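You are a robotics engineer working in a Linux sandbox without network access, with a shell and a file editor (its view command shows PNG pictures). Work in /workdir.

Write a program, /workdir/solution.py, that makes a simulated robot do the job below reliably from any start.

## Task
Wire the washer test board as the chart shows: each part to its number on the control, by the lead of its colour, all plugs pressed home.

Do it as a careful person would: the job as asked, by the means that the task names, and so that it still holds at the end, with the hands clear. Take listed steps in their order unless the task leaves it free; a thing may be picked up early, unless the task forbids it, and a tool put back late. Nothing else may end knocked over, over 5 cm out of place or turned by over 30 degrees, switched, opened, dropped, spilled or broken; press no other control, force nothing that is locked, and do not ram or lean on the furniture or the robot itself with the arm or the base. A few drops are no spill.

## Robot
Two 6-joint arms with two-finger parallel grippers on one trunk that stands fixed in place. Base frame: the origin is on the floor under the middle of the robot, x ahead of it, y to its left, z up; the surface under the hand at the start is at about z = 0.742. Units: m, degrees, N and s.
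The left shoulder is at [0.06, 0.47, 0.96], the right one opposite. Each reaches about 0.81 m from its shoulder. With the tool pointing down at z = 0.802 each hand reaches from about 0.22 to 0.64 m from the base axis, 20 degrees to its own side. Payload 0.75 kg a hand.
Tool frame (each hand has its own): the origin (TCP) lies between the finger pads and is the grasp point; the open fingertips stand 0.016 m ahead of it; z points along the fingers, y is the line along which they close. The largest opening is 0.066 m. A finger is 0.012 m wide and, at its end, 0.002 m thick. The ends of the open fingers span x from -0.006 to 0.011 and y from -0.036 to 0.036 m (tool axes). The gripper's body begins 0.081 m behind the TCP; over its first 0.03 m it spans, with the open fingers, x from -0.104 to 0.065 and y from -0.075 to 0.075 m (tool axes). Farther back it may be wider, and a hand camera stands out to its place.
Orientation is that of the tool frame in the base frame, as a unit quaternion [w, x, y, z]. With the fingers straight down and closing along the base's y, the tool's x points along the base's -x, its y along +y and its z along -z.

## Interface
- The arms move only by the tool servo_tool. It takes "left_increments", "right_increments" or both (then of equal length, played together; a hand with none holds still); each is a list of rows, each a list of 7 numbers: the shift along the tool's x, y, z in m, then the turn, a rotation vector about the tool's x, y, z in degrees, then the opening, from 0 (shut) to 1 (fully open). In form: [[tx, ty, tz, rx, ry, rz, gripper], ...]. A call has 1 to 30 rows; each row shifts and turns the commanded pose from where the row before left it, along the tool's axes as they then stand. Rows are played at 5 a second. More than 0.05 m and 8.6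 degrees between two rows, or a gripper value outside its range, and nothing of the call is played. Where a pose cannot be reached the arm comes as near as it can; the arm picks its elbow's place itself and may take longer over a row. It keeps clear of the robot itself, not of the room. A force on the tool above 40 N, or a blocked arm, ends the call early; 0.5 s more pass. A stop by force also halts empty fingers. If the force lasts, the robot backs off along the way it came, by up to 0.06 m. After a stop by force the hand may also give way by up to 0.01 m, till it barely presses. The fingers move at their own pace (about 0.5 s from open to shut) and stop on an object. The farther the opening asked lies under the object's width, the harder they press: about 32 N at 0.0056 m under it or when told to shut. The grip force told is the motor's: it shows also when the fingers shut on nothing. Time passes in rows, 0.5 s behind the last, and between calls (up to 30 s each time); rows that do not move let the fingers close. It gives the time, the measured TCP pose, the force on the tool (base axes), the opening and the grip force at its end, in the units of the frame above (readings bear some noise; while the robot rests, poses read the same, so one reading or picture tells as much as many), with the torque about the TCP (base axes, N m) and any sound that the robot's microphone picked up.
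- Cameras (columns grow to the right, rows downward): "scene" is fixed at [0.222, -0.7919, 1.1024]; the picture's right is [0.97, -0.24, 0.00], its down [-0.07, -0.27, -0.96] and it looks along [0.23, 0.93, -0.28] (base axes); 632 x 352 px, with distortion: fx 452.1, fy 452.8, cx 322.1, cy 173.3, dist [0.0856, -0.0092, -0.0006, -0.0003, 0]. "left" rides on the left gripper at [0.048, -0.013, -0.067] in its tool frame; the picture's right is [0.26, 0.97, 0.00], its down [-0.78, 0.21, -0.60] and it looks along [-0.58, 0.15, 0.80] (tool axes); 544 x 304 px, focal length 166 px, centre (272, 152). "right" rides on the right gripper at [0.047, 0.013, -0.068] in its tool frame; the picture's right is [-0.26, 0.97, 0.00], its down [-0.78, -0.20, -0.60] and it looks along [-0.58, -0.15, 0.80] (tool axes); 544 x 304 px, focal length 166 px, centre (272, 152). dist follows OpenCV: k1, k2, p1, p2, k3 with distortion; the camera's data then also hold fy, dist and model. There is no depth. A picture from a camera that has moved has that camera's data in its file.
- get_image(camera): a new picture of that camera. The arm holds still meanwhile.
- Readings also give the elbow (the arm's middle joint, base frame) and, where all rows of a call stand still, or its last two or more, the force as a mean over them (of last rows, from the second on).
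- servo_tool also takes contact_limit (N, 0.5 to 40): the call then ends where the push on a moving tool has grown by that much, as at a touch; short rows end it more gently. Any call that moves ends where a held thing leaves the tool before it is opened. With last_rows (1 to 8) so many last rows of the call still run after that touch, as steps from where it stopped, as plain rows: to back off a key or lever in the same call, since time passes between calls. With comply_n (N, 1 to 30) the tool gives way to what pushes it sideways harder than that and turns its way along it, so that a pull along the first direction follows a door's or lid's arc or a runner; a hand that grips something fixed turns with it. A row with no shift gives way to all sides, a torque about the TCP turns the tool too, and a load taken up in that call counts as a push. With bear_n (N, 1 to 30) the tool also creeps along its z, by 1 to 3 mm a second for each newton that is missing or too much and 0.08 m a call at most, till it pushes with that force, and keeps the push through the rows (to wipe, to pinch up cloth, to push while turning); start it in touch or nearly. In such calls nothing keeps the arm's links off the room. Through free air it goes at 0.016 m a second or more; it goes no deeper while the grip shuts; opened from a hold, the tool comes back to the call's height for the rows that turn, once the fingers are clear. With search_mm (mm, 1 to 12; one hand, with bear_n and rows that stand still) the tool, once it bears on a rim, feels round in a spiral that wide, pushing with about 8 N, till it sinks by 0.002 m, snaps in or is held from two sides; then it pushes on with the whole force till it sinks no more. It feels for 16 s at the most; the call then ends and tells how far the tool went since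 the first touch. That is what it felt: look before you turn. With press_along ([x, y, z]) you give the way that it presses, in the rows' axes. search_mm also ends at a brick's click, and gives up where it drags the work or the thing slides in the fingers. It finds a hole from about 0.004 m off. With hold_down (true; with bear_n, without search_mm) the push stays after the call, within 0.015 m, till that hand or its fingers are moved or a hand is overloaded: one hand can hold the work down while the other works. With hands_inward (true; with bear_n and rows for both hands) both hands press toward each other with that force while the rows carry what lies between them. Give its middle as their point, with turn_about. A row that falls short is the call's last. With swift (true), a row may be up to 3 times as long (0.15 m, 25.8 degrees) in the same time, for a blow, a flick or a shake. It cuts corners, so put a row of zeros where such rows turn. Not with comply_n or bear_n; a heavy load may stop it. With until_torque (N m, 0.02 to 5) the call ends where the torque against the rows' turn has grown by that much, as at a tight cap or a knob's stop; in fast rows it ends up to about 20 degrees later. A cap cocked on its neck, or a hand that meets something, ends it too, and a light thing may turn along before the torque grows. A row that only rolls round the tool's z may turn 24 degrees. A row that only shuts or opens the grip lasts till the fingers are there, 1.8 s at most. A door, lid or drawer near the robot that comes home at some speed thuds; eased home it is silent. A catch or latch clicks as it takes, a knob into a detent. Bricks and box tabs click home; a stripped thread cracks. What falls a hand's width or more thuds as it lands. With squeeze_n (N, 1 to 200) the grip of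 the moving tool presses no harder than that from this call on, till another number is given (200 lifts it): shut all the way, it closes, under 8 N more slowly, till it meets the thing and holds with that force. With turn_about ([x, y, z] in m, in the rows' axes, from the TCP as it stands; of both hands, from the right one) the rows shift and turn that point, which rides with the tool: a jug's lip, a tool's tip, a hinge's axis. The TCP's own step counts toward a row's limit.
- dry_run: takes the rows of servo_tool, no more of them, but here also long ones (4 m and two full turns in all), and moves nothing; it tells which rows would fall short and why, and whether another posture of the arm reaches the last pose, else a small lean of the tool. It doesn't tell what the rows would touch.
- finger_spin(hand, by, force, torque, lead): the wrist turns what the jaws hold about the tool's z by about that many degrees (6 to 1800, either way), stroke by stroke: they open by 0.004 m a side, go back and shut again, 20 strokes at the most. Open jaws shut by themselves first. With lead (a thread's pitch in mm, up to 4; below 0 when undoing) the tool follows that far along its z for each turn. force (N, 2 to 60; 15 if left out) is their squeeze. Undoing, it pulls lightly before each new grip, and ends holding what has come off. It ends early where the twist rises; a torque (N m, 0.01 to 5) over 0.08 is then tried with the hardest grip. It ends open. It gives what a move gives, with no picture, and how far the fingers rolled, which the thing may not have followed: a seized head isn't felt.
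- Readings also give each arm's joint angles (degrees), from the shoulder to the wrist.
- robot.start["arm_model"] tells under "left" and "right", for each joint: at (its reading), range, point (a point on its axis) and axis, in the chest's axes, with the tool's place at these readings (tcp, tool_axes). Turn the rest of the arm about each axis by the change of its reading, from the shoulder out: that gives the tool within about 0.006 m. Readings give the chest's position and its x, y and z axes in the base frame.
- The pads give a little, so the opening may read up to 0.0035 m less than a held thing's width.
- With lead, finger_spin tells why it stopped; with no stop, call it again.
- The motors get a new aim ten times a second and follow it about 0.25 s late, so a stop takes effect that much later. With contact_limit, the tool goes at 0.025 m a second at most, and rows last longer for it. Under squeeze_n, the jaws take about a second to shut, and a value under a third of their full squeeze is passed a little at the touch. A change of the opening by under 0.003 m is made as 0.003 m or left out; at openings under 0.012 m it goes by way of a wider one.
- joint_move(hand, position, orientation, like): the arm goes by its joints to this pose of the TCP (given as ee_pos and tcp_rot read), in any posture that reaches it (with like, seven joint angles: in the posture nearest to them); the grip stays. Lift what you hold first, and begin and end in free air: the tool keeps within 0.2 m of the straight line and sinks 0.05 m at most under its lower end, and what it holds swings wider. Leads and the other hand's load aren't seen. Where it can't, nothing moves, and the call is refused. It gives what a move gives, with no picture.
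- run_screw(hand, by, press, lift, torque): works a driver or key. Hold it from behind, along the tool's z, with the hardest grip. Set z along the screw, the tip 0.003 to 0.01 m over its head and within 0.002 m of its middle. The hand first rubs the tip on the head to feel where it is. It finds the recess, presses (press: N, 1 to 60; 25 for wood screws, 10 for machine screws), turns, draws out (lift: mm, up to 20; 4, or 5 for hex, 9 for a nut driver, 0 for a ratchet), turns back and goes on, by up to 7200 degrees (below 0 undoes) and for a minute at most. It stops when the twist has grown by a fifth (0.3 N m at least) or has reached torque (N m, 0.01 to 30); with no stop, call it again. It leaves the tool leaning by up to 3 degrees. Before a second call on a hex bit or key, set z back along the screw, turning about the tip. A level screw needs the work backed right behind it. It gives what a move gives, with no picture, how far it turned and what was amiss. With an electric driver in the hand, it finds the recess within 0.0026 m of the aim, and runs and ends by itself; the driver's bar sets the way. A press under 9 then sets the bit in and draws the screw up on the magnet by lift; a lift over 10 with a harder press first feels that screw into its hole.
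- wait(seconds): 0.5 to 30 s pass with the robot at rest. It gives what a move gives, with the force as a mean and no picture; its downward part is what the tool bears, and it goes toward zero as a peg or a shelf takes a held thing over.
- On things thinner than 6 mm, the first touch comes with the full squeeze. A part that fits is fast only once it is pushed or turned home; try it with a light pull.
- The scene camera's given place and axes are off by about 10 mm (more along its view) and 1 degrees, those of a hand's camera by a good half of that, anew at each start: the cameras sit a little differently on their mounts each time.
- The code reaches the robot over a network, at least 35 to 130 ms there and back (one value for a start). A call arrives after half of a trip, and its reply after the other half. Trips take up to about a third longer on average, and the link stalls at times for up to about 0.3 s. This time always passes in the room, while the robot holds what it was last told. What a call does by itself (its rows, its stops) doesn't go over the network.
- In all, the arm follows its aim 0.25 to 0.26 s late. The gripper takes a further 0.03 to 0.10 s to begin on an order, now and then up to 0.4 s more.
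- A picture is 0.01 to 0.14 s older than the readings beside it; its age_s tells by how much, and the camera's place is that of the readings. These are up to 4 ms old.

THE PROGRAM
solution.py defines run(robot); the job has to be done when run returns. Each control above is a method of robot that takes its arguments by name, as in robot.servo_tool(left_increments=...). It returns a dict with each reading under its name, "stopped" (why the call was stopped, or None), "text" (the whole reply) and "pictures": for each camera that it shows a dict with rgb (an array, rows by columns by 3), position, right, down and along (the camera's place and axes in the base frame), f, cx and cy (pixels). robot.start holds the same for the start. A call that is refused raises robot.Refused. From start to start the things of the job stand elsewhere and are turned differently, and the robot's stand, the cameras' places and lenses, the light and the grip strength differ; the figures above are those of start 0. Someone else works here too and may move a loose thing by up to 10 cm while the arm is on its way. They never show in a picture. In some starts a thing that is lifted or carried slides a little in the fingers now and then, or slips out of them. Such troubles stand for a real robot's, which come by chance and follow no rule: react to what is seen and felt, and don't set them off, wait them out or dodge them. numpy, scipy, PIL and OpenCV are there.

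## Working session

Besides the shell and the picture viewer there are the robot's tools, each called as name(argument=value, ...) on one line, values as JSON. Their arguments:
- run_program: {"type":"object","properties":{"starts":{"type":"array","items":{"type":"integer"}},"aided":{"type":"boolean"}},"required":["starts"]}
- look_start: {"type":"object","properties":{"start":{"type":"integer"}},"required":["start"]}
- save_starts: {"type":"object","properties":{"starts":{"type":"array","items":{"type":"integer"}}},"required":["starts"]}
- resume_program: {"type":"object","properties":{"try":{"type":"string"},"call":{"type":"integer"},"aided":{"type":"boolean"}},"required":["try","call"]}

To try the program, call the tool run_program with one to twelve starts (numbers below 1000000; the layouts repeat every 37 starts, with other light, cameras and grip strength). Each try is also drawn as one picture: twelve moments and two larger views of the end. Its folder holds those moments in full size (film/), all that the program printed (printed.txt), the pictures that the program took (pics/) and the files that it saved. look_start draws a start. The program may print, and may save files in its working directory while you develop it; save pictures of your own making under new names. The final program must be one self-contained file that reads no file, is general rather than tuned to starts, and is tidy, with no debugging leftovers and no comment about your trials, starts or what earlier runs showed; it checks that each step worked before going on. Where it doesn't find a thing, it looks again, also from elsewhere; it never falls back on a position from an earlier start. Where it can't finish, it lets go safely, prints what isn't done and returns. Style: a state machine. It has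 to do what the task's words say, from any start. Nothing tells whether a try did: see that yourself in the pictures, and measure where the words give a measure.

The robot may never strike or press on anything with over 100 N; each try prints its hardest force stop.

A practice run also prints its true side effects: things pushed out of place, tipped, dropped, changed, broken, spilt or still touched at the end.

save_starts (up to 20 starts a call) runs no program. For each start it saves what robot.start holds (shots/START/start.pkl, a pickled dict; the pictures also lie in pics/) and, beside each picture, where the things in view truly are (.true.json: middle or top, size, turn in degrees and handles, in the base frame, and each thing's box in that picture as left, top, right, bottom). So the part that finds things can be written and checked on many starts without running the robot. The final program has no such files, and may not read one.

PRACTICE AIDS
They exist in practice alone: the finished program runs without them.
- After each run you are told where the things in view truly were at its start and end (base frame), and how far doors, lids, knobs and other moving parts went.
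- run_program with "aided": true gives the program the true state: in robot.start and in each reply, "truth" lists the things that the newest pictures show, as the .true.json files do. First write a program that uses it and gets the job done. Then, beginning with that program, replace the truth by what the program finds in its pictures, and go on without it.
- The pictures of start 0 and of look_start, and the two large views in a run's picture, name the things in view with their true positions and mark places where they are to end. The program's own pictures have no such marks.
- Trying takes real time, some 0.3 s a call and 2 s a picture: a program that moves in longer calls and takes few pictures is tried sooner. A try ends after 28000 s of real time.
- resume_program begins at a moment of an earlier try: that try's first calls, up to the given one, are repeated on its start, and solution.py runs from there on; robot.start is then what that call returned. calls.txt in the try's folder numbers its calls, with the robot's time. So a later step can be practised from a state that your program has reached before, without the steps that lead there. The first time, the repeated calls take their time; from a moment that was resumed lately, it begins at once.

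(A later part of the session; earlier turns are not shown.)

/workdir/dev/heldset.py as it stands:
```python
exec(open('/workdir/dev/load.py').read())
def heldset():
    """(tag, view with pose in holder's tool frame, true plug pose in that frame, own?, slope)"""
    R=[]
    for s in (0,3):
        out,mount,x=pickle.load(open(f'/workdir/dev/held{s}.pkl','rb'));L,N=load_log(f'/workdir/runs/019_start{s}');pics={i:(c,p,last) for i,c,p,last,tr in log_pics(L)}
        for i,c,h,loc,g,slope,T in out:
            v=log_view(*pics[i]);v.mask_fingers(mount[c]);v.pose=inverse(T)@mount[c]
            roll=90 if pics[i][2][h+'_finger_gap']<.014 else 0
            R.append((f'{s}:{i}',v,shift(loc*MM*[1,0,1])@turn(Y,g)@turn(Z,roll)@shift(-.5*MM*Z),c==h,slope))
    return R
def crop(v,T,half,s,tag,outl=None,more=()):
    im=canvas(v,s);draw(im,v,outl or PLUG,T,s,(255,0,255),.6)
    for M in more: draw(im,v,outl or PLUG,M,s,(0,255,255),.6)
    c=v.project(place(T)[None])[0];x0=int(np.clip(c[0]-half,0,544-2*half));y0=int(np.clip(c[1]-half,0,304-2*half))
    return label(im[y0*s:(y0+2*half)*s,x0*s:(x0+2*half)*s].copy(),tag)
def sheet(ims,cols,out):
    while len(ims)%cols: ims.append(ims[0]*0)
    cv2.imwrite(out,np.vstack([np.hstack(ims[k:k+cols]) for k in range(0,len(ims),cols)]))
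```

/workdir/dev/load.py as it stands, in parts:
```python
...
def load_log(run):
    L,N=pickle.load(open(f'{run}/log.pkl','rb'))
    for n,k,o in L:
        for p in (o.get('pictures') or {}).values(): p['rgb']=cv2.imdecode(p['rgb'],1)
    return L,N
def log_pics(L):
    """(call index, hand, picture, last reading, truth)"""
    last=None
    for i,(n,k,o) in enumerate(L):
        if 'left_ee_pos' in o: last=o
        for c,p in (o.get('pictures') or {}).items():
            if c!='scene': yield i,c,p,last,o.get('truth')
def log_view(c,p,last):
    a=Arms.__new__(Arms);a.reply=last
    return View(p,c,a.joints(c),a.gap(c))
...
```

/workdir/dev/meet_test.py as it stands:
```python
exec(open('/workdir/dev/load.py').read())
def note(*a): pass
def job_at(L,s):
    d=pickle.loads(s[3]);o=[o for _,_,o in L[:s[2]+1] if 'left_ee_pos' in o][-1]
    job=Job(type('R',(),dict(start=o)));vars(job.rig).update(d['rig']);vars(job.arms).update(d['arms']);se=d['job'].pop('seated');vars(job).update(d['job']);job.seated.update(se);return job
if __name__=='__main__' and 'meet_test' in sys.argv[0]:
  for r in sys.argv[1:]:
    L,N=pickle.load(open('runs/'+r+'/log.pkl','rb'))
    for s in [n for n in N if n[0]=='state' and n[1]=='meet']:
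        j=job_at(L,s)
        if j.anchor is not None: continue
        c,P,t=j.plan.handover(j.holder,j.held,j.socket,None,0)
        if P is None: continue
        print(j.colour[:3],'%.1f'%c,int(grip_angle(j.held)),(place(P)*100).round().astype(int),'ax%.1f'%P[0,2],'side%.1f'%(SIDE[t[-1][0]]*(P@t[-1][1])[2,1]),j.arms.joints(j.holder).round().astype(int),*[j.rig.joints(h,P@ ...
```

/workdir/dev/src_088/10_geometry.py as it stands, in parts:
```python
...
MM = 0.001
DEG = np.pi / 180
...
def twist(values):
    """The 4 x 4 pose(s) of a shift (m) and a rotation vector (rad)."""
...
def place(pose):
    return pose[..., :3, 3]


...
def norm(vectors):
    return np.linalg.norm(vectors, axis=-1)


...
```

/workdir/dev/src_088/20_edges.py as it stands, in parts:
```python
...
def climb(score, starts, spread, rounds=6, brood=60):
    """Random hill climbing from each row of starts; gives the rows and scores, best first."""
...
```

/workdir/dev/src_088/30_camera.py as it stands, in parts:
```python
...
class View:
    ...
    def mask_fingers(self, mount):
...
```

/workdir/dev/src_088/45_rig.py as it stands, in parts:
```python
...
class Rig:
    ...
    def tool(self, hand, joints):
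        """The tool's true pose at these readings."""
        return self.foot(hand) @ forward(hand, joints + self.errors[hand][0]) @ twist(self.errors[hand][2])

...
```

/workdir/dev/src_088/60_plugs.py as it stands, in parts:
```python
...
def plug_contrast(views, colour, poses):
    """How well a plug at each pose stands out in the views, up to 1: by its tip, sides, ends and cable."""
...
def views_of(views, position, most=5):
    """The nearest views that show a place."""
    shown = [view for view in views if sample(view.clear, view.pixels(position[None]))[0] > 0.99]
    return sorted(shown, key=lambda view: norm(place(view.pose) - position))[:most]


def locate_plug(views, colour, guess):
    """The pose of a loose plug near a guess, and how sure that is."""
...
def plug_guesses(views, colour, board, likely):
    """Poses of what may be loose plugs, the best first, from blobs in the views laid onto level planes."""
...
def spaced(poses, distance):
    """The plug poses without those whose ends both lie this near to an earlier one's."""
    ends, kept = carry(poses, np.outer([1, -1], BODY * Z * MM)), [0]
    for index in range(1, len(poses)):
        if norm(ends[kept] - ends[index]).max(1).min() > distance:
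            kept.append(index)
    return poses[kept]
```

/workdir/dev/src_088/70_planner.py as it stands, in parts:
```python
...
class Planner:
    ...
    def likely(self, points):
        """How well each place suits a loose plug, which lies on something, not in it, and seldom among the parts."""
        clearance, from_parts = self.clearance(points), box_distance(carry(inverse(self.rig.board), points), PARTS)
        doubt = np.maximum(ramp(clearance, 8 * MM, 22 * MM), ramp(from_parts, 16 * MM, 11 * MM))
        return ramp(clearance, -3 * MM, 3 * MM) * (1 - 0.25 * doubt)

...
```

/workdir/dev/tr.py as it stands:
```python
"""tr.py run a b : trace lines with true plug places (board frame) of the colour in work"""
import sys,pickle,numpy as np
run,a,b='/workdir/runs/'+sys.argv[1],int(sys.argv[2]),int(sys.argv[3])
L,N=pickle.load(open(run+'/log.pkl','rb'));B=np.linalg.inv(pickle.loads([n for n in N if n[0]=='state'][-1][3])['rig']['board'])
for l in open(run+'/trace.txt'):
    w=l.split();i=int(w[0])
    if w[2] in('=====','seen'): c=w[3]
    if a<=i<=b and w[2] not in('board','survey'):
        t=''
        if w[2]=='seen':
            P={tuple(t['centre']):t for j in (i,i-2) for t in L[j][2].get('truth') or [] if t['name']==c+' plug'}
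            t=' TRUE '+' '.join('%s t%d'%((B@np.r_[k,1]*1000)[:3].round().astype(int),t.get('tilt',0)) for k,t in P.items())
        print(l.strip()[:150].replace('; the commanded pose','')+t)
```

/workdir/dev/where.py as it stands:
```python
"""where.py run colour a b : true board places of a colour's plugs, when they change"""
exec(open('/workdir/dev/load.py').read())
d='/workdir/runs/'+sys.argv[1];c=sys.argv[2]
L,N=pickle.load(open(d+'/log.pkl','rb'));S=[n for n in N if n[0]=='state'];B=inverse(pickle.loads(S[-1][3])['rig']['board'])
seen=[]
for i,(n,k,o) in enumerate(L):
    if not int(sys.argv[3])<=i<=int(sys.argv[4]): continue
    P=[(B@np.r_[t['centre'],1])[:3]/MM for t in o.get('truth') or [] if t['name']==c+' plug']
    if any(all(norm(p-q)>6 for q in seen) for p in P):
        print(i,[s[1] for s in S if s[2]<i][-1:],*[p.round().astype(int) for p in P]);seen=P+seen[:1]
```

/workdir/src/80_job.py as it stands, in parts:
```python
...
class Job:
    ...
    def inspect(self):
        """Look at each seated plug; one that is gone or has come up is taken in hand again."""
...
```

View /workdir/view/a.png

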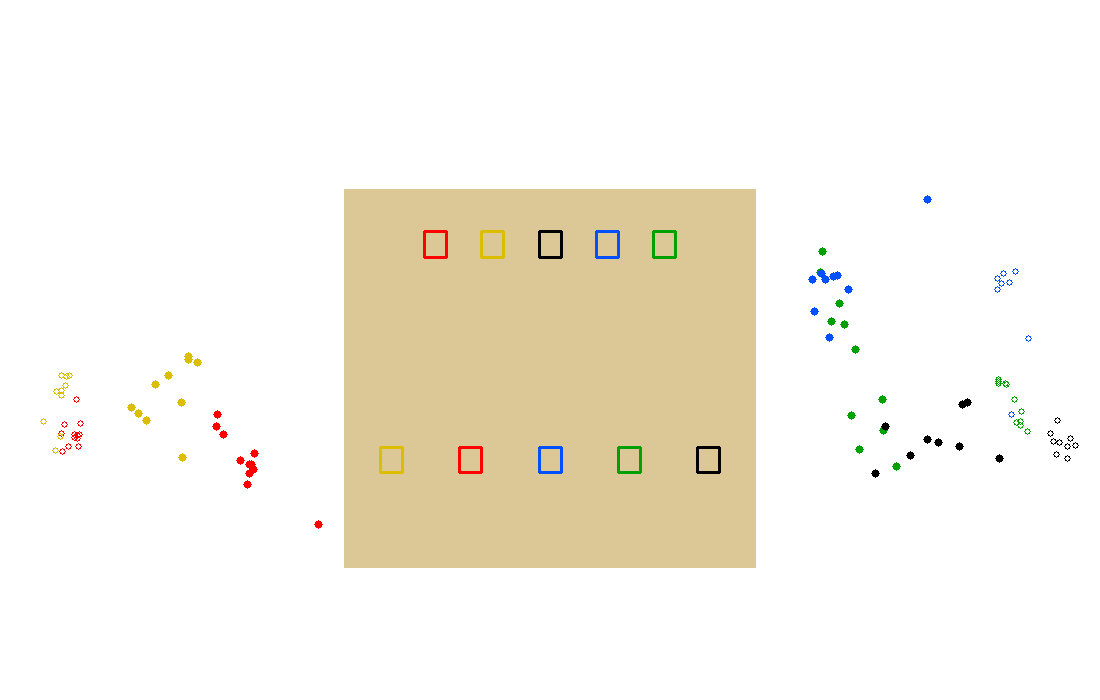

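```bash
cd /workdir && python3 dev/tr.py 088_start2048 348 560 | grep "seen\|pick\|rake" | awk '{print $1,$3,$4,$5,$6,$7,$8,$9}' | cut -c1-50 | tr '\n' ';'; echo; python3 dev/where.py 088_start2048 black 345 560; python3 dev/tr.py 088_start2043 320 350 | grep -v seen | cut -c1-190;  python3 dev/tr.py 088_start2043 515 545 | grep -v seen | cut -c1-190; cat src/60_plugs.py
```

```text
354 seen black [5.5 -340 -36 52] [-100;360 seen black [76 -421 -37 25] [-103;366 seen black [-96 -341 -38 18.2] [-101;372 seen black [209 -372 -38 24] [261;378 seen black [-28 -204 6.3 18.9] [80;384 seen black [114 -196 -15.5 26] [171;390 seen black [-108 -165 -37 16.6] [-7.1;396 seen black [194 -289 -36 24] [224;402 seen black [-109 -207 -40 17.5] [-103;409 seen black [-135 150 -38 15.3] [-135;415 seen black [137 239 -39 27] [180;421 seen black [-150 335 -40 22] [-143;427 seen black [185 299 -37 28] [70;430 pick right 0.315 2.99 [88 -196 -35];436 seen black [171 -289 -37 24] [230;442 seen black [131 -376 -41 15.5] [124;448 seen black [119 -198 -21 34] [123;454 seen black [-112 -157 -37 13.1] [71;460 seen black [-137 -250 8.4 32] [38;466 seen black [-108 -157 -41 34] [-112;473 seen black [138 287 -38 24] [105;479 seen black [63 341 -31 15.2] [156;486 seen black [92 -196 -32 36] [108;493 seen black [-136 153 -43 14.7] [-133;499 seen black [-150 336 -39 22] [-143;502 pick right 0.346 0.744 [85 -197 -32];508 seen black [-110 -160 -38 19.3] [68;514 seen black [209 -371 -40 27] [266;520 seen black [147 -211 -33 17.2] [145;526 seen black [-132 -250 7.9 41] [38;532 seen black [5.9 -340 -36 70] [5.0;538 seen black [78 -422 -40 19.0] [138;544 seen black [6.0 -340 -36 58] [-100;546 pick right 0.723 0.532 [6.2 -340 -36];548 pick right 0.726 0.508 [6.3 -340 -37];
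345 ['check'] [   7 -342  -35] [   1 -146   14]
555 ['lift'] [  13 -320   22] [   1 -146   14]
557 ['draw_out'] [ -17 -315   69] [   1 -146   14]
558 ['draw_out'] [ -18 -322  217] [   1 -146   14]
560 ['meet'] [ 37 -68 210] [   1 -146   14]
321 t567 pick right 0.669 5.06 [-9.6 -373 -33] [53 -8.2 -21] [-17.0 -96 -14.9]
323 t570 pick right 0.633 4.67 [-9.7 -373 -33] [53 -6.3 -21] [-17.0 -96 -14.9]
329 t576 blocked [1.7 0.3 1.1]
329 t576 straddle 0 [1.4 1.2 0.8]
329 t576 eased [-2.1 -8.8 18.0]
331 t578 shut right 16.9 [-4.4 0.6 14.8] 98.1 19.7
333 t579 held right 0.415 50.7 [-5.6 13.7] 104 moved -0.16 [-1.1 -1.1] 5.53
333 t579 meet 2.18 [16.6 -91 223] [-0.1 1.0 0.1] [38 27 106 99 78 -35] [38 37 87 104 81 -23]
337 t590 held left right 0.453 79.3 [-11.8 19.7] 128 moved -0.215 [-6.2 6.0] 24.2
337 t590 MISHAP hand_over the plug has turned between the fingers
340 t598 draw out
343 t609 held right 0.59 57.9 [-13.7 16.8] 129 moved -0.202 [-1.9 -2.9] 1.48
343 t609 meet 2.15 [70 -83 211] [-0.3 0.9 0.2] [36 31 105 110 77 -28] [36 34 93 111 69 -13.9]
347 t618 held left right 0.561 104 [-11.7 14.7] 129 moved -0.207 [2.0 -2.1] -0.181
350 t624 shut left 17.6 [5.8 0.6 14.9] 27.4 -0.246
518 t938 straddle 0 [0.2 0.5 -0.0]
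519 t940 shut left 16.9 [7.5 0.4 12.7] 82.6 4.86
521 t941 held left 0.587 77.4 [7.7 9.2] 79.3 moved -0.364 [0.2 -3.5] -3.29
521 t941 meet 2.95 [91 -0.8 460] [0.6 -0.8 0.2] [46 2.0 68 9.9 53 107] [44 24 72 113 53 15.9] [26 13.0 69 83 72 52]
525 t952 held left right 0.586 132 [6.8 13.5] 94.8 moved -0.402 [-0.9 4.3] 15.5
530 t958 shut right 16.9 [-4.2 0.3 18.5] 135 -0.107
535 t964 held left right 0.778 153 [-6.2 15.4] 122 moved -0.0136 [-2.0 -3.0] -12.7
535 t964 MISHAP hand_over the plug has turned between the fingers
538 t970 meet 1.73 [49 14.4 463] [-0.3 0.9 0.1] [47 26 64 99 57 13.9] [26 6.5 82 92 75 27]
542 t976 held left right 0.772 152 [-6.3 15.4] 121 moved 0.0604 [-0.1 -0.1] -1.15
545 t984 shut left 19.1 [5.1 1.0 14.1] 29.9 -0.0904


# ---------------------------------------------------------------- seeing the plugs

# Plug frame (mm): origin in the middle of the body, z toward the metal tip, y along the wide side.
BODY = np.array([6, 9, 12])
TIP = np.array([3, 6, 21])
# The middle of the fingers' pads in the tool frame.
PAD = np.array([3.5, 0, 11]) * MM
# For each colour: its direction in the chroma plane, and where it begins to count and counts in full.
HUES = {"red": (-5, 0.2, 0.65), "green": (-143, 0.12, 0.55), "blue": (133, 0.2, 0.55), "yellow": (-86, 0.24, 0.6)}


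def plug_outline(with_tip):
    outline = Outline()
    outline.box(*((-half, half) for half in BODY - 0.3), 1.5)
    if with_tip:
        outline.box((-TIP[0], TIP[0]), (-TIP[1], TIP[1]), (BODY[2], TIP[2]), 1.2)
    return outline


def plug_probes():
    """Pairs of points on and around a plug: sideways (in its half widths, plus mm), along it, toward the eye."""
    body, beside = ([(*aside, z, 0) for z in (-7, 0, 7)] for aside in ((0.5, 0), (1, 2.5)))
    tip, around = [(0.2, 0, 17.5, 2)], [(0.6, 3.5, 19, 0), (0, 3, 26.5, 0), (1, 0, -18, 0)]
    cable, verge = ([(0, step, z, 0) for z in (-19, -24, -29, -34)] for step in (0, 5.5))
    return np.array(body + beside + tip + around + cable + verge)[:, None] * [[1, 1, 1, 1], [-1, -1, 1, 1]]


PLUG, PLUG_BODY = plug_outline(True), plug_outline(False)
PROBES = plug_probes().reshape(-1, 4)


def likeness(view, colour):
    """For each pixel: how much it looks like this colour's lead, and a tint that speaks against that."""
    if colour not in view.maps:
        if colour in HUES:
            angle, low, high = HUES[colour]
            along, across = np.moveaxis(view.chroma @ turn(Z, angle)[:2, :2], -1, 0)
            layers = ramp(along - 1.2 * np.abs(across), low, high), np.zeros_like(along)
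        else:
            layers = 5.5 - view.light, ramp(norm(view.chroma), 0.2, 0.5)
        view.maps = {colour: np.dstack(layers).astype(np.float32)}
    return view.maps[colour]


def plug_contrast(views, colour, poses):
    """How well a plug at each pose stands out in the views, up to 1: by its tip, sides, ends and cable."""
    total, weight = np.zeros((5, len(poses))), 0.5
    for view in views:
        in_camera = inverse(view.pose) @ poses
        eyes = place(inverse(in_camera))
        toward = unit(eyes * [1, 1, 0])[:, None]
        aside = np.cross(Z, toward)
        widths = (np.abs(aside) @ BODY * PROBES[:, 0] + PROBES[:, 1])[..., None]
        pixels = view.project(carry(in_camera, (widths * aside + PROBES[:, 2:3] * Z + PROBES[:, 3:] * toward) * MM))
        values, tint = sample(likeness(view, colour), pixels).T.reshape(2, -1, 2, len(poses))
        body, beside, (tip,), (by_tip, ahead, behind), cable, verge = np.split(values, [3, 6, 7, 10, 14])
        sides, rear = (np.maximum(step, -0.4 * step).mean(0) for step in (body - beside, body[0] - behind))
        cues = [body.min((0, 1)) - tip.max(0), *(sides + by_tip - tip), rear + (ahead - tip).mean(0),
                np.minimum(cable - verge, 0.6).mean((0, 1)) + np.maximum((cable - verge).min(1), 0).mean(0)]
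        cues = np.tanh(2.5 * (cues - body.std((0, 1)))) - tint[[0, 1, 2, 6]].mean((0, 1))
        weights = ramp(sample(view.clear, pixels[:, :14]).mean(1), 0.6, 1)
        weights *= np.minimum(1, 0.22 * norm(eyes[:, :2]) / norm(eyes) ** 2) ** 2
        total, weight = total + weights * cues, weight + weights
    return (total / weight).mean(0) - (total / weight).std(0) / 2


def fit_plug(views, pose, spread, reaches=(5, 3)):
    """Lay the plug's edges on the views, each of which may be a little off; gives the pose and the fit."""
    def in_camera(view, values):
        first = 6 + 2 * views.index(view)
        drift = np.c_[values[:, first:first + 2], np.zeros(len(values))]
        return shift(drift) @ inverse(view.pose) @ pose @ twist(values[:, :6])

    fit = fit_edges(views, PLUG, in_camera, np.diag([*spread] + [0.6 * MM] * 2 * len(views)), reaches)
    return pose @ twist(fit.values[:6]), fit


def fit_held(views, colour, tool, held):
    """The pose in the tool's frame of a plug between the pads, where it can slide and pivot; and the fit."""
    closing = np.abs(held[1, :3])
    spread = np.r_[(2 - 1.7 * closing ** 2) * MM, (0.5 + 4 * closing + 4 * closing[:2].min() * Z) * DEG]
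    found = []
    for changes in (lattice((0, 4, -4), [0], [0]), lattice([0], (0, 5, -5), np.arange(-60, 61, 12)),
                    lattice([0], (0, 8, -8), wrap(np.arange(72, 290, 12)))):
        for across, along, angle in changes:
            start = shift(PAD + across * MM * X) @ turn(Y, angle) @ shift(-PAD) @ held @ shift(along * MM * Z)
            pose, fit = fit_plug(views, tool @ start, spread, (9, 4, 3))
            surprise = (abs(across) + abs(along)) / 300 + abs(angle) / 1500
            surprise += 0.1 * (len(views) == 1) * ramp(apart(pose, tool @ held)[1], 8, 14)
            found.append((fit.share + 0.18 * plug_contrast(views, colour, pose[None])[0] - surprise, pose, fit))
        _, pose, fit = max(found, key=lambda entry: entry[0])
        if fit.share > 0.57:
            break
    return inverse(tool) @ pose, fit


def seat_gap(view, board, socket):
    """How far a plug stands above its home in this socket; None if the view does not show one there."""
    pivot = inverse(view.pose) @ board @ shift(np.array([*socket, -4]) * MM)
    spread = np.diag([0.4 * MM, 0.4 * MM, 3 * MM] + [2 * DEG] * 3)
    middle, home = shift(17.5 * MM * Z), (-1.8 if socket[0] == CONTROL_X else -1) * MM
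    fit = fit_edges([view], PLUG_BODY, lambda _, values: pivot @ twist(values) @ middle, spread, (7, 4, 3))
    note("seat", socket, (fit.values[2] - home) / MM, fit.share)  #D
    return fit.values[2] - home if fit.share > 0.42 else None


def views_of(views, position, most=5):
    """The nearest views that show a place."""
    shown = [view for view in views if sample(view.clear, view.pixels(position[None]))[0] > 0.99]
    return sorted(shown, key=lambda view: norm(place(view.pose) - position))[:most]


def locate_plug(views, colour, guess):
    """The pose of a loose plug near a guess, and how sure that is."""
    spread = np.array([2 * MM] * 3 + [8 * DEG] * 2 + [0])
    found, _ = climb(lambda values: plug_contrast(views, colour, guess @ twist(values)), np.zeros((2, 6)), spread)
    poses, fits = zip(*(fit_plug(views, rough @ turn(Z, roll), [2 * MM] * 3 + [7 * DEG] * 2 + [14 * DEG], (6, 4, 3))
                        for rough in (guess, guess @ twist(found[0])) for roll in (0, 45, 90, 135)))
    sureness = 0.7 * np.array([fit.share for fit in fits]) + 0.3 * plug_contrast(views, colour, np.array(poses))
    return poses[sureness.argmax()], sureness.max()


def plug_guesses(views, colour, board, likely):
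    """Poses of what may be loose plugs, the best first, from blobs in the views laid onto level planes."""
    xs, ys = np.arange(-170, 330, 4), np.arange(-480, 480, 4)
    blobs = []
    for level in (7, 18, 30, 52):
        points = carry(board, lattice(xs, ys, [TABLE_Z + level]) * MM).reshape(len(xs), len(ys), 3)
        total, weight = 0, 1e-6
        for view in views:
            pixels, sight = view.pixels(points), place(view.pose) - points
            weights = sample(view.clear, pixels) * (0.2 * sight[..., 2] / (sight ** 2).sum(-1)) ** 2
            total, weight = total + weights[..., None] * sample(likeness(view, colour), pixels), weight + weights
        spot, ground = (cv2.GaussianBlur(total, (0, 0), size) / cv2.GaussianBlur(weight, (0, 0), size)[..., None]
                        for size in (0.8, 4))
        strength = np.tanh(5 * (spot - ground)[..., 0]) * (1 - spot[..., 1]) * ramp(weight, 0.05, 0.8)
        blobs.append(np.c_[points[strength > 0.1], strength[strength > 0.1]])
    blobs = np.vstack(blobs)
    if not len(blobs):
        return []

    def score(poses):
        return plug_contrast(views, colour, poses) * likely(place(poses))

    places = blobs[np.argsort(-blobs[:, 3] * likely(blobs[:, :3]))[:1200], :3]
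    starts = shift(places)[:, None] @ turn(Z, np.arange(0, 360, 10)) @ turn(Y, (-92, -125) * 18)
    scores = np.array([plug_contrast(views, colour, poses) for poses in starts.swapaxes(0, 1)]) * likely(places)
    starts = spaced(starts.reshape(-1, 4, 4)[np.argsort(-scores.T.ravel())[:500]], 12 * MM)[:24]
    found, scores = climb(lambda values: score(twist(values)), untwist(starts),
                          np.array([2.5 * MM] * 3 + [14 * DEG] * 3), brood=40)
    return spaced(twist(found), 14 * MM)[:min(5, (scores > 0.25).sum())]


def spaced(poses, distance):
    """The plug poses without those whose ends both lie this near to an earlier one's."""
    ends, kept = carry(poses, np.outer([1, -1], BODY * Z * MM)), [0]
    for index in range(1, len(poses)):
        if norm(ends[kept] - ends[index]).max(1).min() > distance:
            kept.append(index)
    return poses[kept]
```

```bash
cd /workdir && python3 dev/tr.py 088_start2048 348 400 | grep "seen" | cut -c1-150; sed -n 1,3p dev/zoom.py | cut -c1-200; python3 dev/zoom.py 088_start2048 view/a.png 6 50 250 "(7,-342,-35)" 350 352 354 356 358 360 528 530 532 540 542 544
```

```text
354 t694 seen black [5.5 -340 -36 52] [-100 -330 -42 18.5] [-9.3 -318 8.2 27] [-97 -333 -33 18.2] [-99 -322 -40 17.7] TRUE [   7 -342  -35] t90 [   1 
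360 t703 seen black [76 -421 -37 25] [-103 -291 -39 16.8] [133 -408 -33 22] [127 -402 -37 16.0] [-53 -320 6.4 16.2] TRUE [   7 -342  -35] t90 [   1 -1
366 t713 seen black [-96 -341 -38 18.2] [-101 -329 -41 17.4] [-97 -340 -39 29] [-100 -324 -42 15.8] [-73 -289 9.6 25] TRUE [   7 -342  -35] t90 [   1 
372 t722 seen black [209 -372 -38 24] [261 -357 -35 22] [93 -270 -34 16.9] [80 -298 -37 18.8] [86 -277 -14.6 20] TRUE [   7 -342  -35] t90 [   1 -146 
378 t731 seen black [-28 -204 6.3 18.9] [80 -197 -45 18.6] [-110 -159 -41 26] [-114 -156 -43 18.3] [-111 -158 -36 13.7] TRUE [   1 -146   14] t1
384 t740 seen black [114 -196 -15.5 26] [171 -122 -28 18.9] [123 -201 -18.9 19.2] [88 -197 -36 54] [81 -189 -27 32] TRUE [   1 -146   14] t1
390 t748 seen black [-108 -165 -37 16.6] [-7.1 -177 4.9 35] [-109 -145 -35 9.1] [-10.2 -178 7.6 24] [219 -350 -35 11.9] TRUE [   1 -146   14] t1
396 t758 seen black [194 -289 -36 24] [224 -274 -37 18.9] [220 -270 -40 24] [175 -292 -38 18.9] [-23 -155 5.4 28] TRUE [   1 -146   14] t1
"""zoom.py run out cols half scale X,Y,Z idx... : crops round a board-frame point"""
exec(open('/workdir/dev/load.py').read())
run,out,cols,half,s=sys.argv[1],sys.argv[2],int(sys.argv[3]),float(sys.argv[4]),int(sys.argv[5]);P=np.array(eval(sys.argv[6]))*MM
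```

View /workdir/view/a.png

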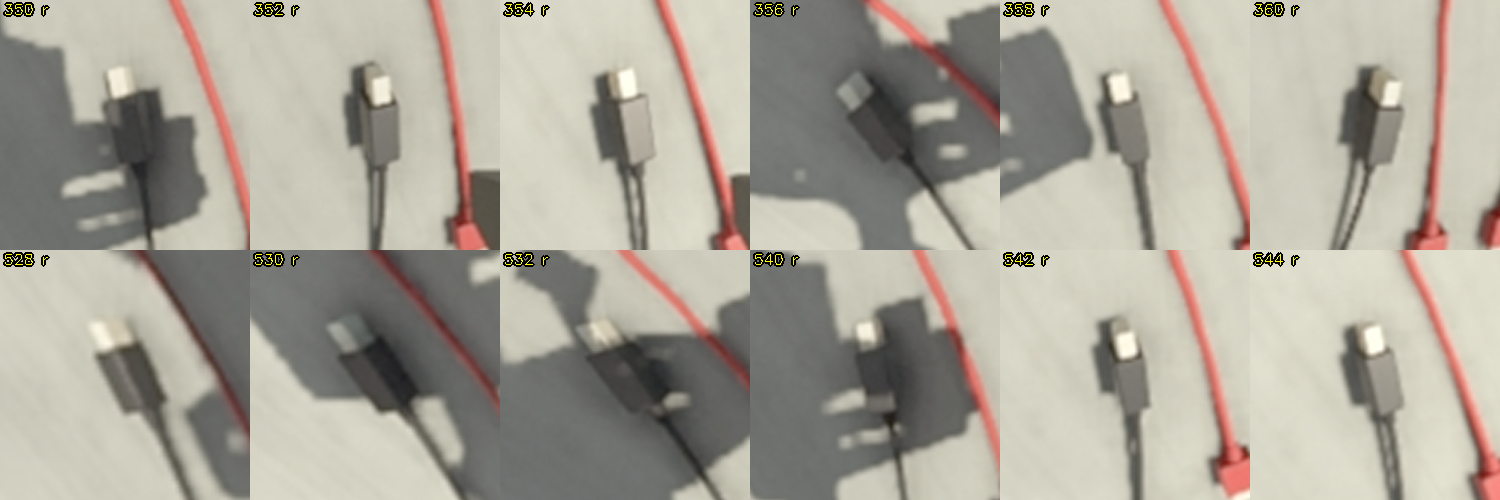

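```bash
cd /workdir && cat > /tmp/t.py <<'E'
exec(open('/workdir/dev/meet_test.py').read())
L,N=load_log('runs/088_start2048')
S=[n for n in N if n[0]=='state'];j=job_at(L,[s for s in S if s[1]=='pick' and s[2]>540][0]);true=j.plug;rig=j.rig
V={}
for i,c,p,last,tr in log_pics(L):
    if 348<i<546:
        v=log_view(c,p,last);v.mask_fingers(rig.mount[c]);v.pose=rig.tool(c,v.joints)@rig.mount[c];V[i]=v
for e in (354,360,366,436,442,508,532,538,544):
    vs=[V[e-4],V[e-2],V[e]];sh=views_of(vs,place(true))
    G=plug_guesses(vs,'black',rig.board,j.plan.likely)
    print(e,len(sh),'contrast %.2f'%plug_contrast(vs,'black',true[None])[0],'climbed %.2f'%climb(lambda x:plug_contrast(vs,'black',true@twist(x)),np.zeros((2,6)),np.array([2.5*MM]*3+[14*DEG]*3))[1][0],'locate %.2f'%locate_plug(sh or vs,'black',true)[1],'guesses',plug_contrast(vs,'black',G).round(2))
E
python3 /tmp/t.py; ls dev | tr '\n' ' '
```

```text
354 3 contrast 0.23 climbed 0.69 locate 0.52 guesses [0.49 0.47 0.62 0.48 0.41]
360 3 contrast 0.53 climbed 0.72 locate 0.65 guesses [0.53 0.51 0.52 0.46 0.58]
366 3 contrast 0.69 climbed 0.81 locate 0.71 guesses [0.51 0.49 0.48 0.46 0.57]
436 0 contrast 0.00 climbed 0.00 locate 0.00 guesses [0.48 0.47 0.46 0.46 0.44]
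442 0 contrast 0.00 climbed 0.00 locate 0.00 guesses [0.48 0.6  0.45 0.45 0.57]
508 0 contrast 0.00 climbed 0.00 locate 0.00 guesses [0.56 0.42 0.36 0.38 0.36]
532 3 contrast 0.66 climbed 0.69 locate 0.71 guesses [0.67 0.53 0.38 0.39 0.36]
538 3 contrast 0.51 climbed 0.68 locate 0.64 guesses [0.53 0.49 0.49 0.47 0.5 ]
544 3 contrast 0.47 climbed 0.75 locate 0.59 guesses [0.74 0.5  0.45 0.43 0.44]
across.py along.py ba.py boards.pkl boards0.pkl bot0.py bot1.py bot2.py build.py calib1.pkl calib1.py calib2.py calib3.py calib4.py calib5.py calls.py carrylook.py debug.py descent.py drags.py drops.py ed.py escmain.py exp.py final.py findset.py finger_ba.py first.py fric.py fric2.py grid.py handmain.py hang.py held0.pkl held3.pkl heldset.py hist.py ins.py kin.py lagof.py land.py lay.py lib0.py load.py lost.py m_collect.py m_collect2.py m_deck.py meet_test.py mkfind.py mkmounts.py mont.py mountpic.py mounts.pkl near.py nolog.py ortho.py path.py pic.py picks.py plot.py presses.py probe_lift.py radial.py seat.py seat2.py seat3.py sheet.py shots.py snags.py snapmain.py sock.py src_020 src_022 src_028 src_040 src_044 src_060 src_064 src_065 src_066 src_076 src_079 src_080 src_088 st.sh stations.py stats.py stiff.py t_aim.py t_dims.py t_find.py t_find2.py t_held.py t_held2.py t_held3.py t_held4.py t_held5.py t_hue.py t_mount.py t_mount2.py t_ortho.py t_plan.py t_plugs.py t_seat.py t_seat2.py t_seat3.py tails.py tr.py truth.py where.py why.py wrap.py zoom.py 
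```

```bash
cd /workdir && cat dev/findset.py dev/t_find2.py dev/mkfind.py | cut -c1-260; sed -i '/^for e in/,$d' /tmp/t.py; cat >> /tmp/t.py <<'E'
import inspect
src=inspect.getsource(plug_guesses).replace("    starts = spaced(","    d=norm(blobs[:,:3]-place(true));print('blob',blobs[d<6*MM,3].max(initial=0),'cut',np.sort(blobs[:,3]*likely(blobs[:,:3]))[-1200],len(blobs));d=norm(places-place(true));print('n',(d<8*MM).sum(),scores[:,d<8*MM].max(initial=0),np.sort(scores.ravel())[[-1,-500]])\n    starts = spaced(")
exec(src)
for e in (354,360,366,532,538,544): plug_guesses([V[e-4],V[e-2],V[e]],'black',rig.board,j.plan.likely)
E
python3 /tmp/t.py
```

```text
exec(open('/workdir/dev/heldset.py').read())
def findset(run,colours=None):
    """episodes: (tag, colour, rig, seated, views, true loose plugs [(centre in calibrated frame, truth)])"""
    L,N=load_log('/workdir/runs/'+run);pics={i:(c,p,last,tr) for i,c,p,last,tr in log_pics(L)}
    S=[(n[1],n[2],n[3]) for n in N if n[0]=='state'];out=[];cur=None
    last=pickle.loads(S[-1][2]);Bl=last['rig']['board']
    # offset truth->calibrated from seated plugs
    T={tuple(t['centre']) for i in list(pics)[-25:] for t in pics[i][3] or [] if 'plug' in t['name'] and t.get('tilt',0)<3}
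    A=[];Bq=[]
    for so in last['job']['seated']:
        p=carry(Bl,np.array([[*so,11.5]])*MM)[0];d=[t for t in T if norm(np.array(t)-p)<.015]
        if d: A.append(np.mean(d,0));Bq.append(p)
    F=np.eye(4)
    if A:
        A=np.array(A);Bq=np.array(Bq);c0=shift(A.mean(0))
        f=least_squares(lambda x:np.r_[(carry(c0@twist(x)@inverse(c0),A)-Bq).ravel()/MM,x[3:]*100],np.zeros(6));F=c0@twist(f.x)@inverse(c0)
    for (name,i0,blob),(_,i1,_) in zip(S,S[1:]):
        if name not in('find','pick','choose','examine'): cur=None;continue
        if name=='choose': continue
        d=pickle.loads(blob);rig=Rig();vars(rig).update(d['rig']);col=d['job']['colour']
        if colours and col not in colours: continue
        if cur is None or cur[1]!=col: cur=[f'{run[:3]}_{run[9:]}:{i0}',col,rig,set(d['job']['seated']),[],{}];out.append(cur)
        for i in range(i0+1,i1+1):
            k=L[i][1]
            if any(k.get(h+'_increments',[[1]*7])[0][6]==0 for h in HANDS) or L[i][2].get('stopped'): cur=None;break
            if i in pics:
                c,p,la,tr=pics[i];v=log_view(c,p,la);v.mask_fingers(rig.mount[c]);v.pose=rig.tool(c,v.joints)@rig.mount[c];v.i=i;v.state=name;cur[4].append(v)
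                for t in tr or []:
                    if t['name']==col+' plug' and t.get('tilt',0)>8:
                        q=carry(F,np.array([t['centre']]))[0]
                        if all(norm(q-o[0])>.004 for o in cur[5].values()): cur[5][len(cur[5])]=(q,t)
    return [(*e[:5],list(e[5].values())) for e in out if e[4]]
def patch(v,q,mm=35,size=128):
    c=v.pixels(q[None])[0];r=mm*MM*v.focal/carry(inverse(v.pose),q[None])[0,2]
    M=np.array([[2*r/size,0,c[0]-r],[0,2*r/size,c[1]-r]])
    return cv2.warpAffine(canvas(v,1),M,(size,size),flags=cv2.WARP_INVERSE_MAP|cv2.INTER_CUBIC),lambda px:(px-c+r)*size/2/r
def cases(f,cols=None):
    for tag,col,r,seated,W,T in pickle.load(open(f,'rb')):
        if cols and col not in cols: continue
        rig=Rig();vars(rig).update(r);V=[]
        for w in W: v=View.__new__(View);vars(v).update(w);V.append(v)
        class A: pass
        a=A();a.rig=rig
        yield tag,col,rig,Planner(a,seated),V,T
exec(open('/workdir/dev/findset.py').read())
cols=sys.argv[1].split(',') if sys.argv[1]!='all' else None
rows=[]
for run in sys.argv[2:]:
    seen=[]
    for tag,col,rig,seated,V,T in findset(run,cols):
        class A: pass
        a=A();a.rig=rig;pl=Planner(a,seated)
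        if not T: continue
        if any(norm(T[0][0]-s)<.003 for s in seen): continue
        seen.append(T[0][0])
        W=views_of([v for v in V if v.state=='find'],T[0][0],2)
        if len(W)<2: continue
        G=plug_guesses(W,col,rig.board,pl.free,4);row=[]
        for v in W: row.append(label(patch(v,T[0][0])[0],tag[4:]))
        for g in G:
            U=views_of(W,place(g));P,sc=locate_plug(U,col,g);c=plug_contrast(U,col,P[None])[0];sh=(sc-.3*c)/.7
            for v in W:
                im,f=patch(v,place(P));px=f(v.pixels(carry(P,np.array([[0,0,0],[0,0,17.]])*MM)))
                cv2.circle(im,tuple(px[0].astype(int).tolist()),2,(0,0,255),-1);cv2.circle(im,tuple(px[1].astype(int).tolist()),2,(0,255,0),-1)
                row.append(label(im,'%d/%d %d'%(sh*100,c*100,len(U))))
        while len(row)<10: row.append(row[0]*0)
        rows.append(np.hstack(row))
cv2.imwrite('view/f2.png',np.vstack(rows[:10]))
"""cache finder cases: mkfind.py out.pkl runs..."""
exec(open('/workdir/dev/findset.py').read())
R=[]
for run in sys.argv[2:]:
    for tag,col,rig,seated,V,T in findset(run):
        if not T: continue
        W=views_of([v for v in V if v.state=='find'],T[0][0],3)
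        if len(W)<2: continue
        R.append((tag,col,vars(rig),seated,[vars(v) for v in W],T))
pickle.dump(R,open(sys.argv[1],'wb'));print(len(R))
blob 0.998381158339911 cut 0.539629191881913 7500
n 9 0.4350703655929097 [0.435 0.11 ]
blob 0.9963027243867445 cut 0.6145431844288484 9119
n 9 0.27027334647764834 [0.459 0.131]
blob 0.9979901060144062 cut 0.5717451140103006 8104
n 9 0.34959116611142305 [0.472 0.118]
blob 0.9996658086700984 cut 0.5783538516474576 9400
n 9 0.4051427084653555 [0.405 0.085]
blob 0.9963895568523198 cut 0.6187465919372451 9131
n 9 0.231239733143156 [0.449 0.133]
blob 0.9974545217851476 cut 0.5180956254214547 7931
n 9 0.4359079148234056 [0.436 0.115]
```

```bash
cd /workdir && ls && ls runs | tail -20 && cat src/60_plugs.py
```

```text
dev
old
pics
runs
shots
solution.py
src
start0
view
085_start2015
085_start2018
085_start2021
085_start2026
085_start2030
085_start2033
086_start2021
087_start2021
088_start2036
088_start2038
088_start2039
088_start2041
088_start2043
088_start2045
088_start2046
088_start2048
088_start2049
088_start2050
088_start2051
088_start2058


# ---------------------------------------------------------------- seeing the plugs

# Plug frame (mm): origin in the middle of the body, z toward the metal tip, y along the wide side.
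BODY = np.array([6, 9, 12])
TIP = np.array([3, 6, 21])
# The middle of the fingers' pads in the tool frame.
PAD = np.array([3.5, 0, 11]) * MM
# For each colour: its direction in the chroma plane, and where it begins to count and counts in full.
HUES = {"red": (-5, 0.2, 0.65), "green": (-143, 0.12, 0.55), "blue": (133, 0.2, 0.55), "yellow": (-86, 0.24, 0.6)}


def plug_outline(with_tip):
    outline = Outline()
    outline.box(*((-half, half) for half in BODY - 0.3), 1.5)
    if with_tip:
        outline.box((-TIP[0], TIP[0]), (-TIP[1], TIP[1]), (BODY[2], TIP[2]), 1.2)
    return outline


def plug_probes():
    """Pairs of points on and around a plug: sideways (in its half widths, plus mm), along it, toward the eye."""
    body, beside = ([(*aside, z, 0) for z in (-7, 0, 7)] for aside in ((0.5, 0), (1, 2.5)))
    tip, around = [(0.2, 0, 17.5, 2)], [(0.6, 3.5, 19, 0), (0, 3, 26.5, 0), (1, 0, -18, 0)]
    cable, verge = ([(0, step, z, 0) for z in (-19, -24, -29, -34)] for step in (0, 5.5))
    return np.array(body + beside + tip + around + cable + verge)[:, None] * [[1, 1, 1, 1], [-1, -1, 1, 1]]


PLUG, PLUG_BODY = plug_outline(True), plug_outline(False)
PROBES = plug_probes().reshape(-1, 4)


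def likeness(view, colour):
    """For each pixel: how much it looks like this colour's lead, and a tint that speaks against that."""
    if colour not in view.maps:
        if colour in HUES:
            angle, low, high = HUES[colour]
            along, across = np.moveaxis(view.chroma @ turn(Z, angle)[:2, :2], -1, 0)
            layers = ramp(along - 1.2 * np.abs(across), low, high), np.zeros_like(along)
        else:
            layers = 5.5 - view.light, ramp(norm(view.chroma), 0.2, 0.5)
        view.maps = {colour: np.dstack(layers).astype(np.float32)}
    return view.maps[colour]


def plug_contrast(views, colour, poses):
    """How well a plug at each pose stands out in the views, up to 1: by its tip, sides, ends and cable."""
    total, weight = np.zeros((5, len(poses))), 0.5
    for view in views:
        in_camera = inverse(view.pose) @ poses
        eyes = place(inverse(in_camera))
        toward = unit(eyes * [1, 1, 0])[:, None]
        aside = np.cross(Z, toward)
        widths = (np.abs(aside) @ BODY * PROBES[:, 0] + PROBES[:, 1])[..., None]
        pixels = view.project(carry(in_camera, (widths * aside + PROBES[:, 2:3] * Z + PROBES[:, 3:] * toward) * MM))
        values, tint = sample(likeness(view, colour), pixels).T.reshape(2, -1, 2, len(poses))
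        body, beside, (tip,), (by_tip, ahead, behind), cable, verge = np.split(values, [3, 6, 7, 10, 14])
        sides, rear = (np.maximum(step, -0.4 * step).mean(0) for step in (body - beside, body[0] - behind))
        cues = [body.min((0, 1)) - tip.max(0), *(sides + by_tip - tip), rear + (ahead - tip).mean(0),
                np.minimum(cable - verge, 0.6).mean((0, 1)) + np.maximum((cable - verge).min(1), 0).mean(0)]
        cues = np.tanh(2.5 * (cues - body.std((0, 1)))) - tint[[0, 1, 2, 6]].mean((0, 1))
        weights = ramp(sample(view.clear, pixels[:, :14]).mean(1), 0.6, 1)
        weights *= np.minimum(1, 0.22 * norm(eyes[:, :2]) / norm(eyes) ** 2) ** 2
        total, weight = total + weights * cues, weight + weights
    return (total / weight).mean(0) - (total / weight).std(0) / 2


def fit_plug(views, pose, spread, reaches=(5, 3)):
    """Lay the plug's edges on the views, each of which may be a little off; gives the pose and the fit."""
    def in_camera(view, values):
        first = 6 + 2 * views.index(view)
        drift = np.c_[values[:, first:first + 2], np.zeros(len(values))]
        return shift(drift) @ inverse(view.pose) @ pose @ twist(values[:, :6])

    fit = fit_edges(views, PLUG, in_camera, np.diag([*spread] + [0.6 * MM] * 2 * len(views)), reaches)
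    return pose @ twist(fit.values[:6]), fit


def fit_held(views, colour, tool, held):
    """The pose in the tool's frame of a plug between the pads, where it can slide and pivot; and the fit."""
    closing = np.abs(held[1, :3])
    spread = np.r_[(2 - 1.7 * closing ** 2) * MM, (0.5 + 4 * closing + 4 * closing[:2].min() * Z) * DEG]
    found = []
    for changes in (lattice((0, 4, -4), [0], [0]), lattice([0], (0, 5, -5), np.arange(-60, 61, 12)),
                    lattice([0], (0, 8, -8), wrap(np.arange(72, 290, 12)))):
        for across, along, angle in changes:
            start = shift(PAD + across * MM * X) @ turn(Y, angle) @ shift(-PAD) @ held @ shift(along * MM * Z)
            pose, fit = fit_plug(views, tool @ start, spread, (9, 4, 3))
            surprise = (abs(across) + abs(along)) / 300 + abs(angle) / 1500
            surprise += 0.1 * (len(views) == 1) * ramp(apart(pose, tool @ held)[1], 8, 14)
            found.append((fit.share + 0.18 * plug_contrast(views, colour, pose[None])[0] - surprise, pose, fit))
        _, pose, fit = max(found, key=lambda entry: entry[0])
        if fit.share > 0.57:
            break
    return inverse(tool) @ pose, fit


def seat_gap(view, board, socket):
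    """How far a plug stands above its home in this socket; None if the view does not show one there."""
    pivot = inverse(view.pose) @ board @ shift(np.array([*socket, -4]) * MM)
    spread = np.diag([0.4 * MM, 0.4 * MM, 3 * MM] + [2 * DEG] * 3)
    middle, home = shift(17.5 * MM * Z), (-1.8 if socket[0] == CONTROL_X else -1) * MM
    fit = fit_edges([view], PLUG_BODY, lambda _, values: pivot @ twist(values) @ middle, spread, (7, 4, 3))
    note("seat", socket, (fit.values[2] - home) / MM, fit.share)  #D
    return fit.values[2] - home if fit.share > 0.42 else None


def views_of(views, position, most=5):
    """The nearest views that show a place."""
    shown = [view for view in views if sample(view.clear, view.pixels(position[None]))[0] > 0.99]
    return sorted(shown, key=lambda view: norm(place(view.pose) - position))[:most]


def locate_plug(views, colour, guess):
    """The pose of a loose plug near a guess, and how sure that is."""
    spread = np.array([2 * MM] * 3 + [8 * DEG] * 2 + [0])
    found, _ = climb(lambda values: plug_contrast(views, colour, guess @ twist(values)), np.zeros((2, 6)), spread)
    poses, fits = zip(*(fit_plug(views, rough @ turn(Z, roll), [2 * MM] * 3 + [7 * DEG] * 2 + [14 * DEG], (6, 4, 3))
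                        for rough in (guess, guess @ twist(found[0])) for roll in (0, 45, 90, 135)))
    sureness = 0.7 * np.array([fit.share for fit in fits]) + 0.3 * plug_contrast(views, colour, np.array(poses))
    return poses[sureness.argmax()], sureness.max()


def plug_guesses(views, colour, board, likely):
    """Poses of what may be loose plugs, the best first, from blobs in the views laid onto level planes."""
    xs, ys = np.arange(-170, 330, 4), np.arange(-480, 480, 4)
    blobs = []
    for level in (7, 18, 30, 52):
        points = carry(board, lattice(xs, ys, [TABLE_Z + level]) * MM).reshape(len(xs), len(ys), 3)
        total, weight = 0, 1e-6
        for view in views:
            pixels, sight = view.pixels(points), place(view.pose) - points
            weights = sample(view.clear, pixels) * (0.2 * sight[..., 2] / (sight ** 2).sum(-1)) ** 2
            total, weight = total + weights[..., None] * sample(likeness(view, colour), pixels), weight + weights
        spot, ground = (cv2.GaussianBlur(total, (0, 0), size) / cv2.GaussianBlur(weight, (0, 0), size)[..., None]
                        for size in (0.8, 4))
        strength = np.tanh(5 * (spot - ground)[..., 0]) * (1 - spot[..., 1]) * ramp(weight, 0.05, 0.8)
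        blobs.append(np.c_[points[strength > 0.1], strength[strength > 0.1]])
    blobs = np.vstack(blobs)
    if not len(blobs):
        return []

    def score(poses):
        return plug_contrast(views, colour, poses) * likely(place(poses))

    places = blobs[np.argsort(-blobs[:, 3] * likely(blobs[:, :3]))[:1200], :3]
    starts = shift(places)[:, None] @ turn(Z, np.arange(0, 360, 10)) @ turn(Y, (-92, -125) * 18)
    scores = np.array([plug_contrast(views, colour, poses) for poses in starts.swapaxes(0, 1)]) * likely(places)
    starts = spaced(starts.reshape(-1, 4, 4)[np.argsort(-scores.T.ravel())[:500]], 12 * MM)[:24]
    found, scores = climb(lambda values: score(twist(values)), untwist(starts),
                          np.array([2.5 * MM] * 3 + [14 * DEG] * 3), brood=40)
    return spaced(twist(found), 14 * MM)[:min(5, (scores > 0.25).sum())]


def spaced(poses, distance):
    """The plug poses without those whose ends both lie this near to an earlier one's."""
    ends, kept = carry(poses, np.outer([1, -1], BODY * Z * MM)), [0]
    for index in range(1, len(poses)):
        if norm(ends[kept] - ends[index]).max(1).min() > distance:
            kept.append(index)
    return poses[kept]
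```

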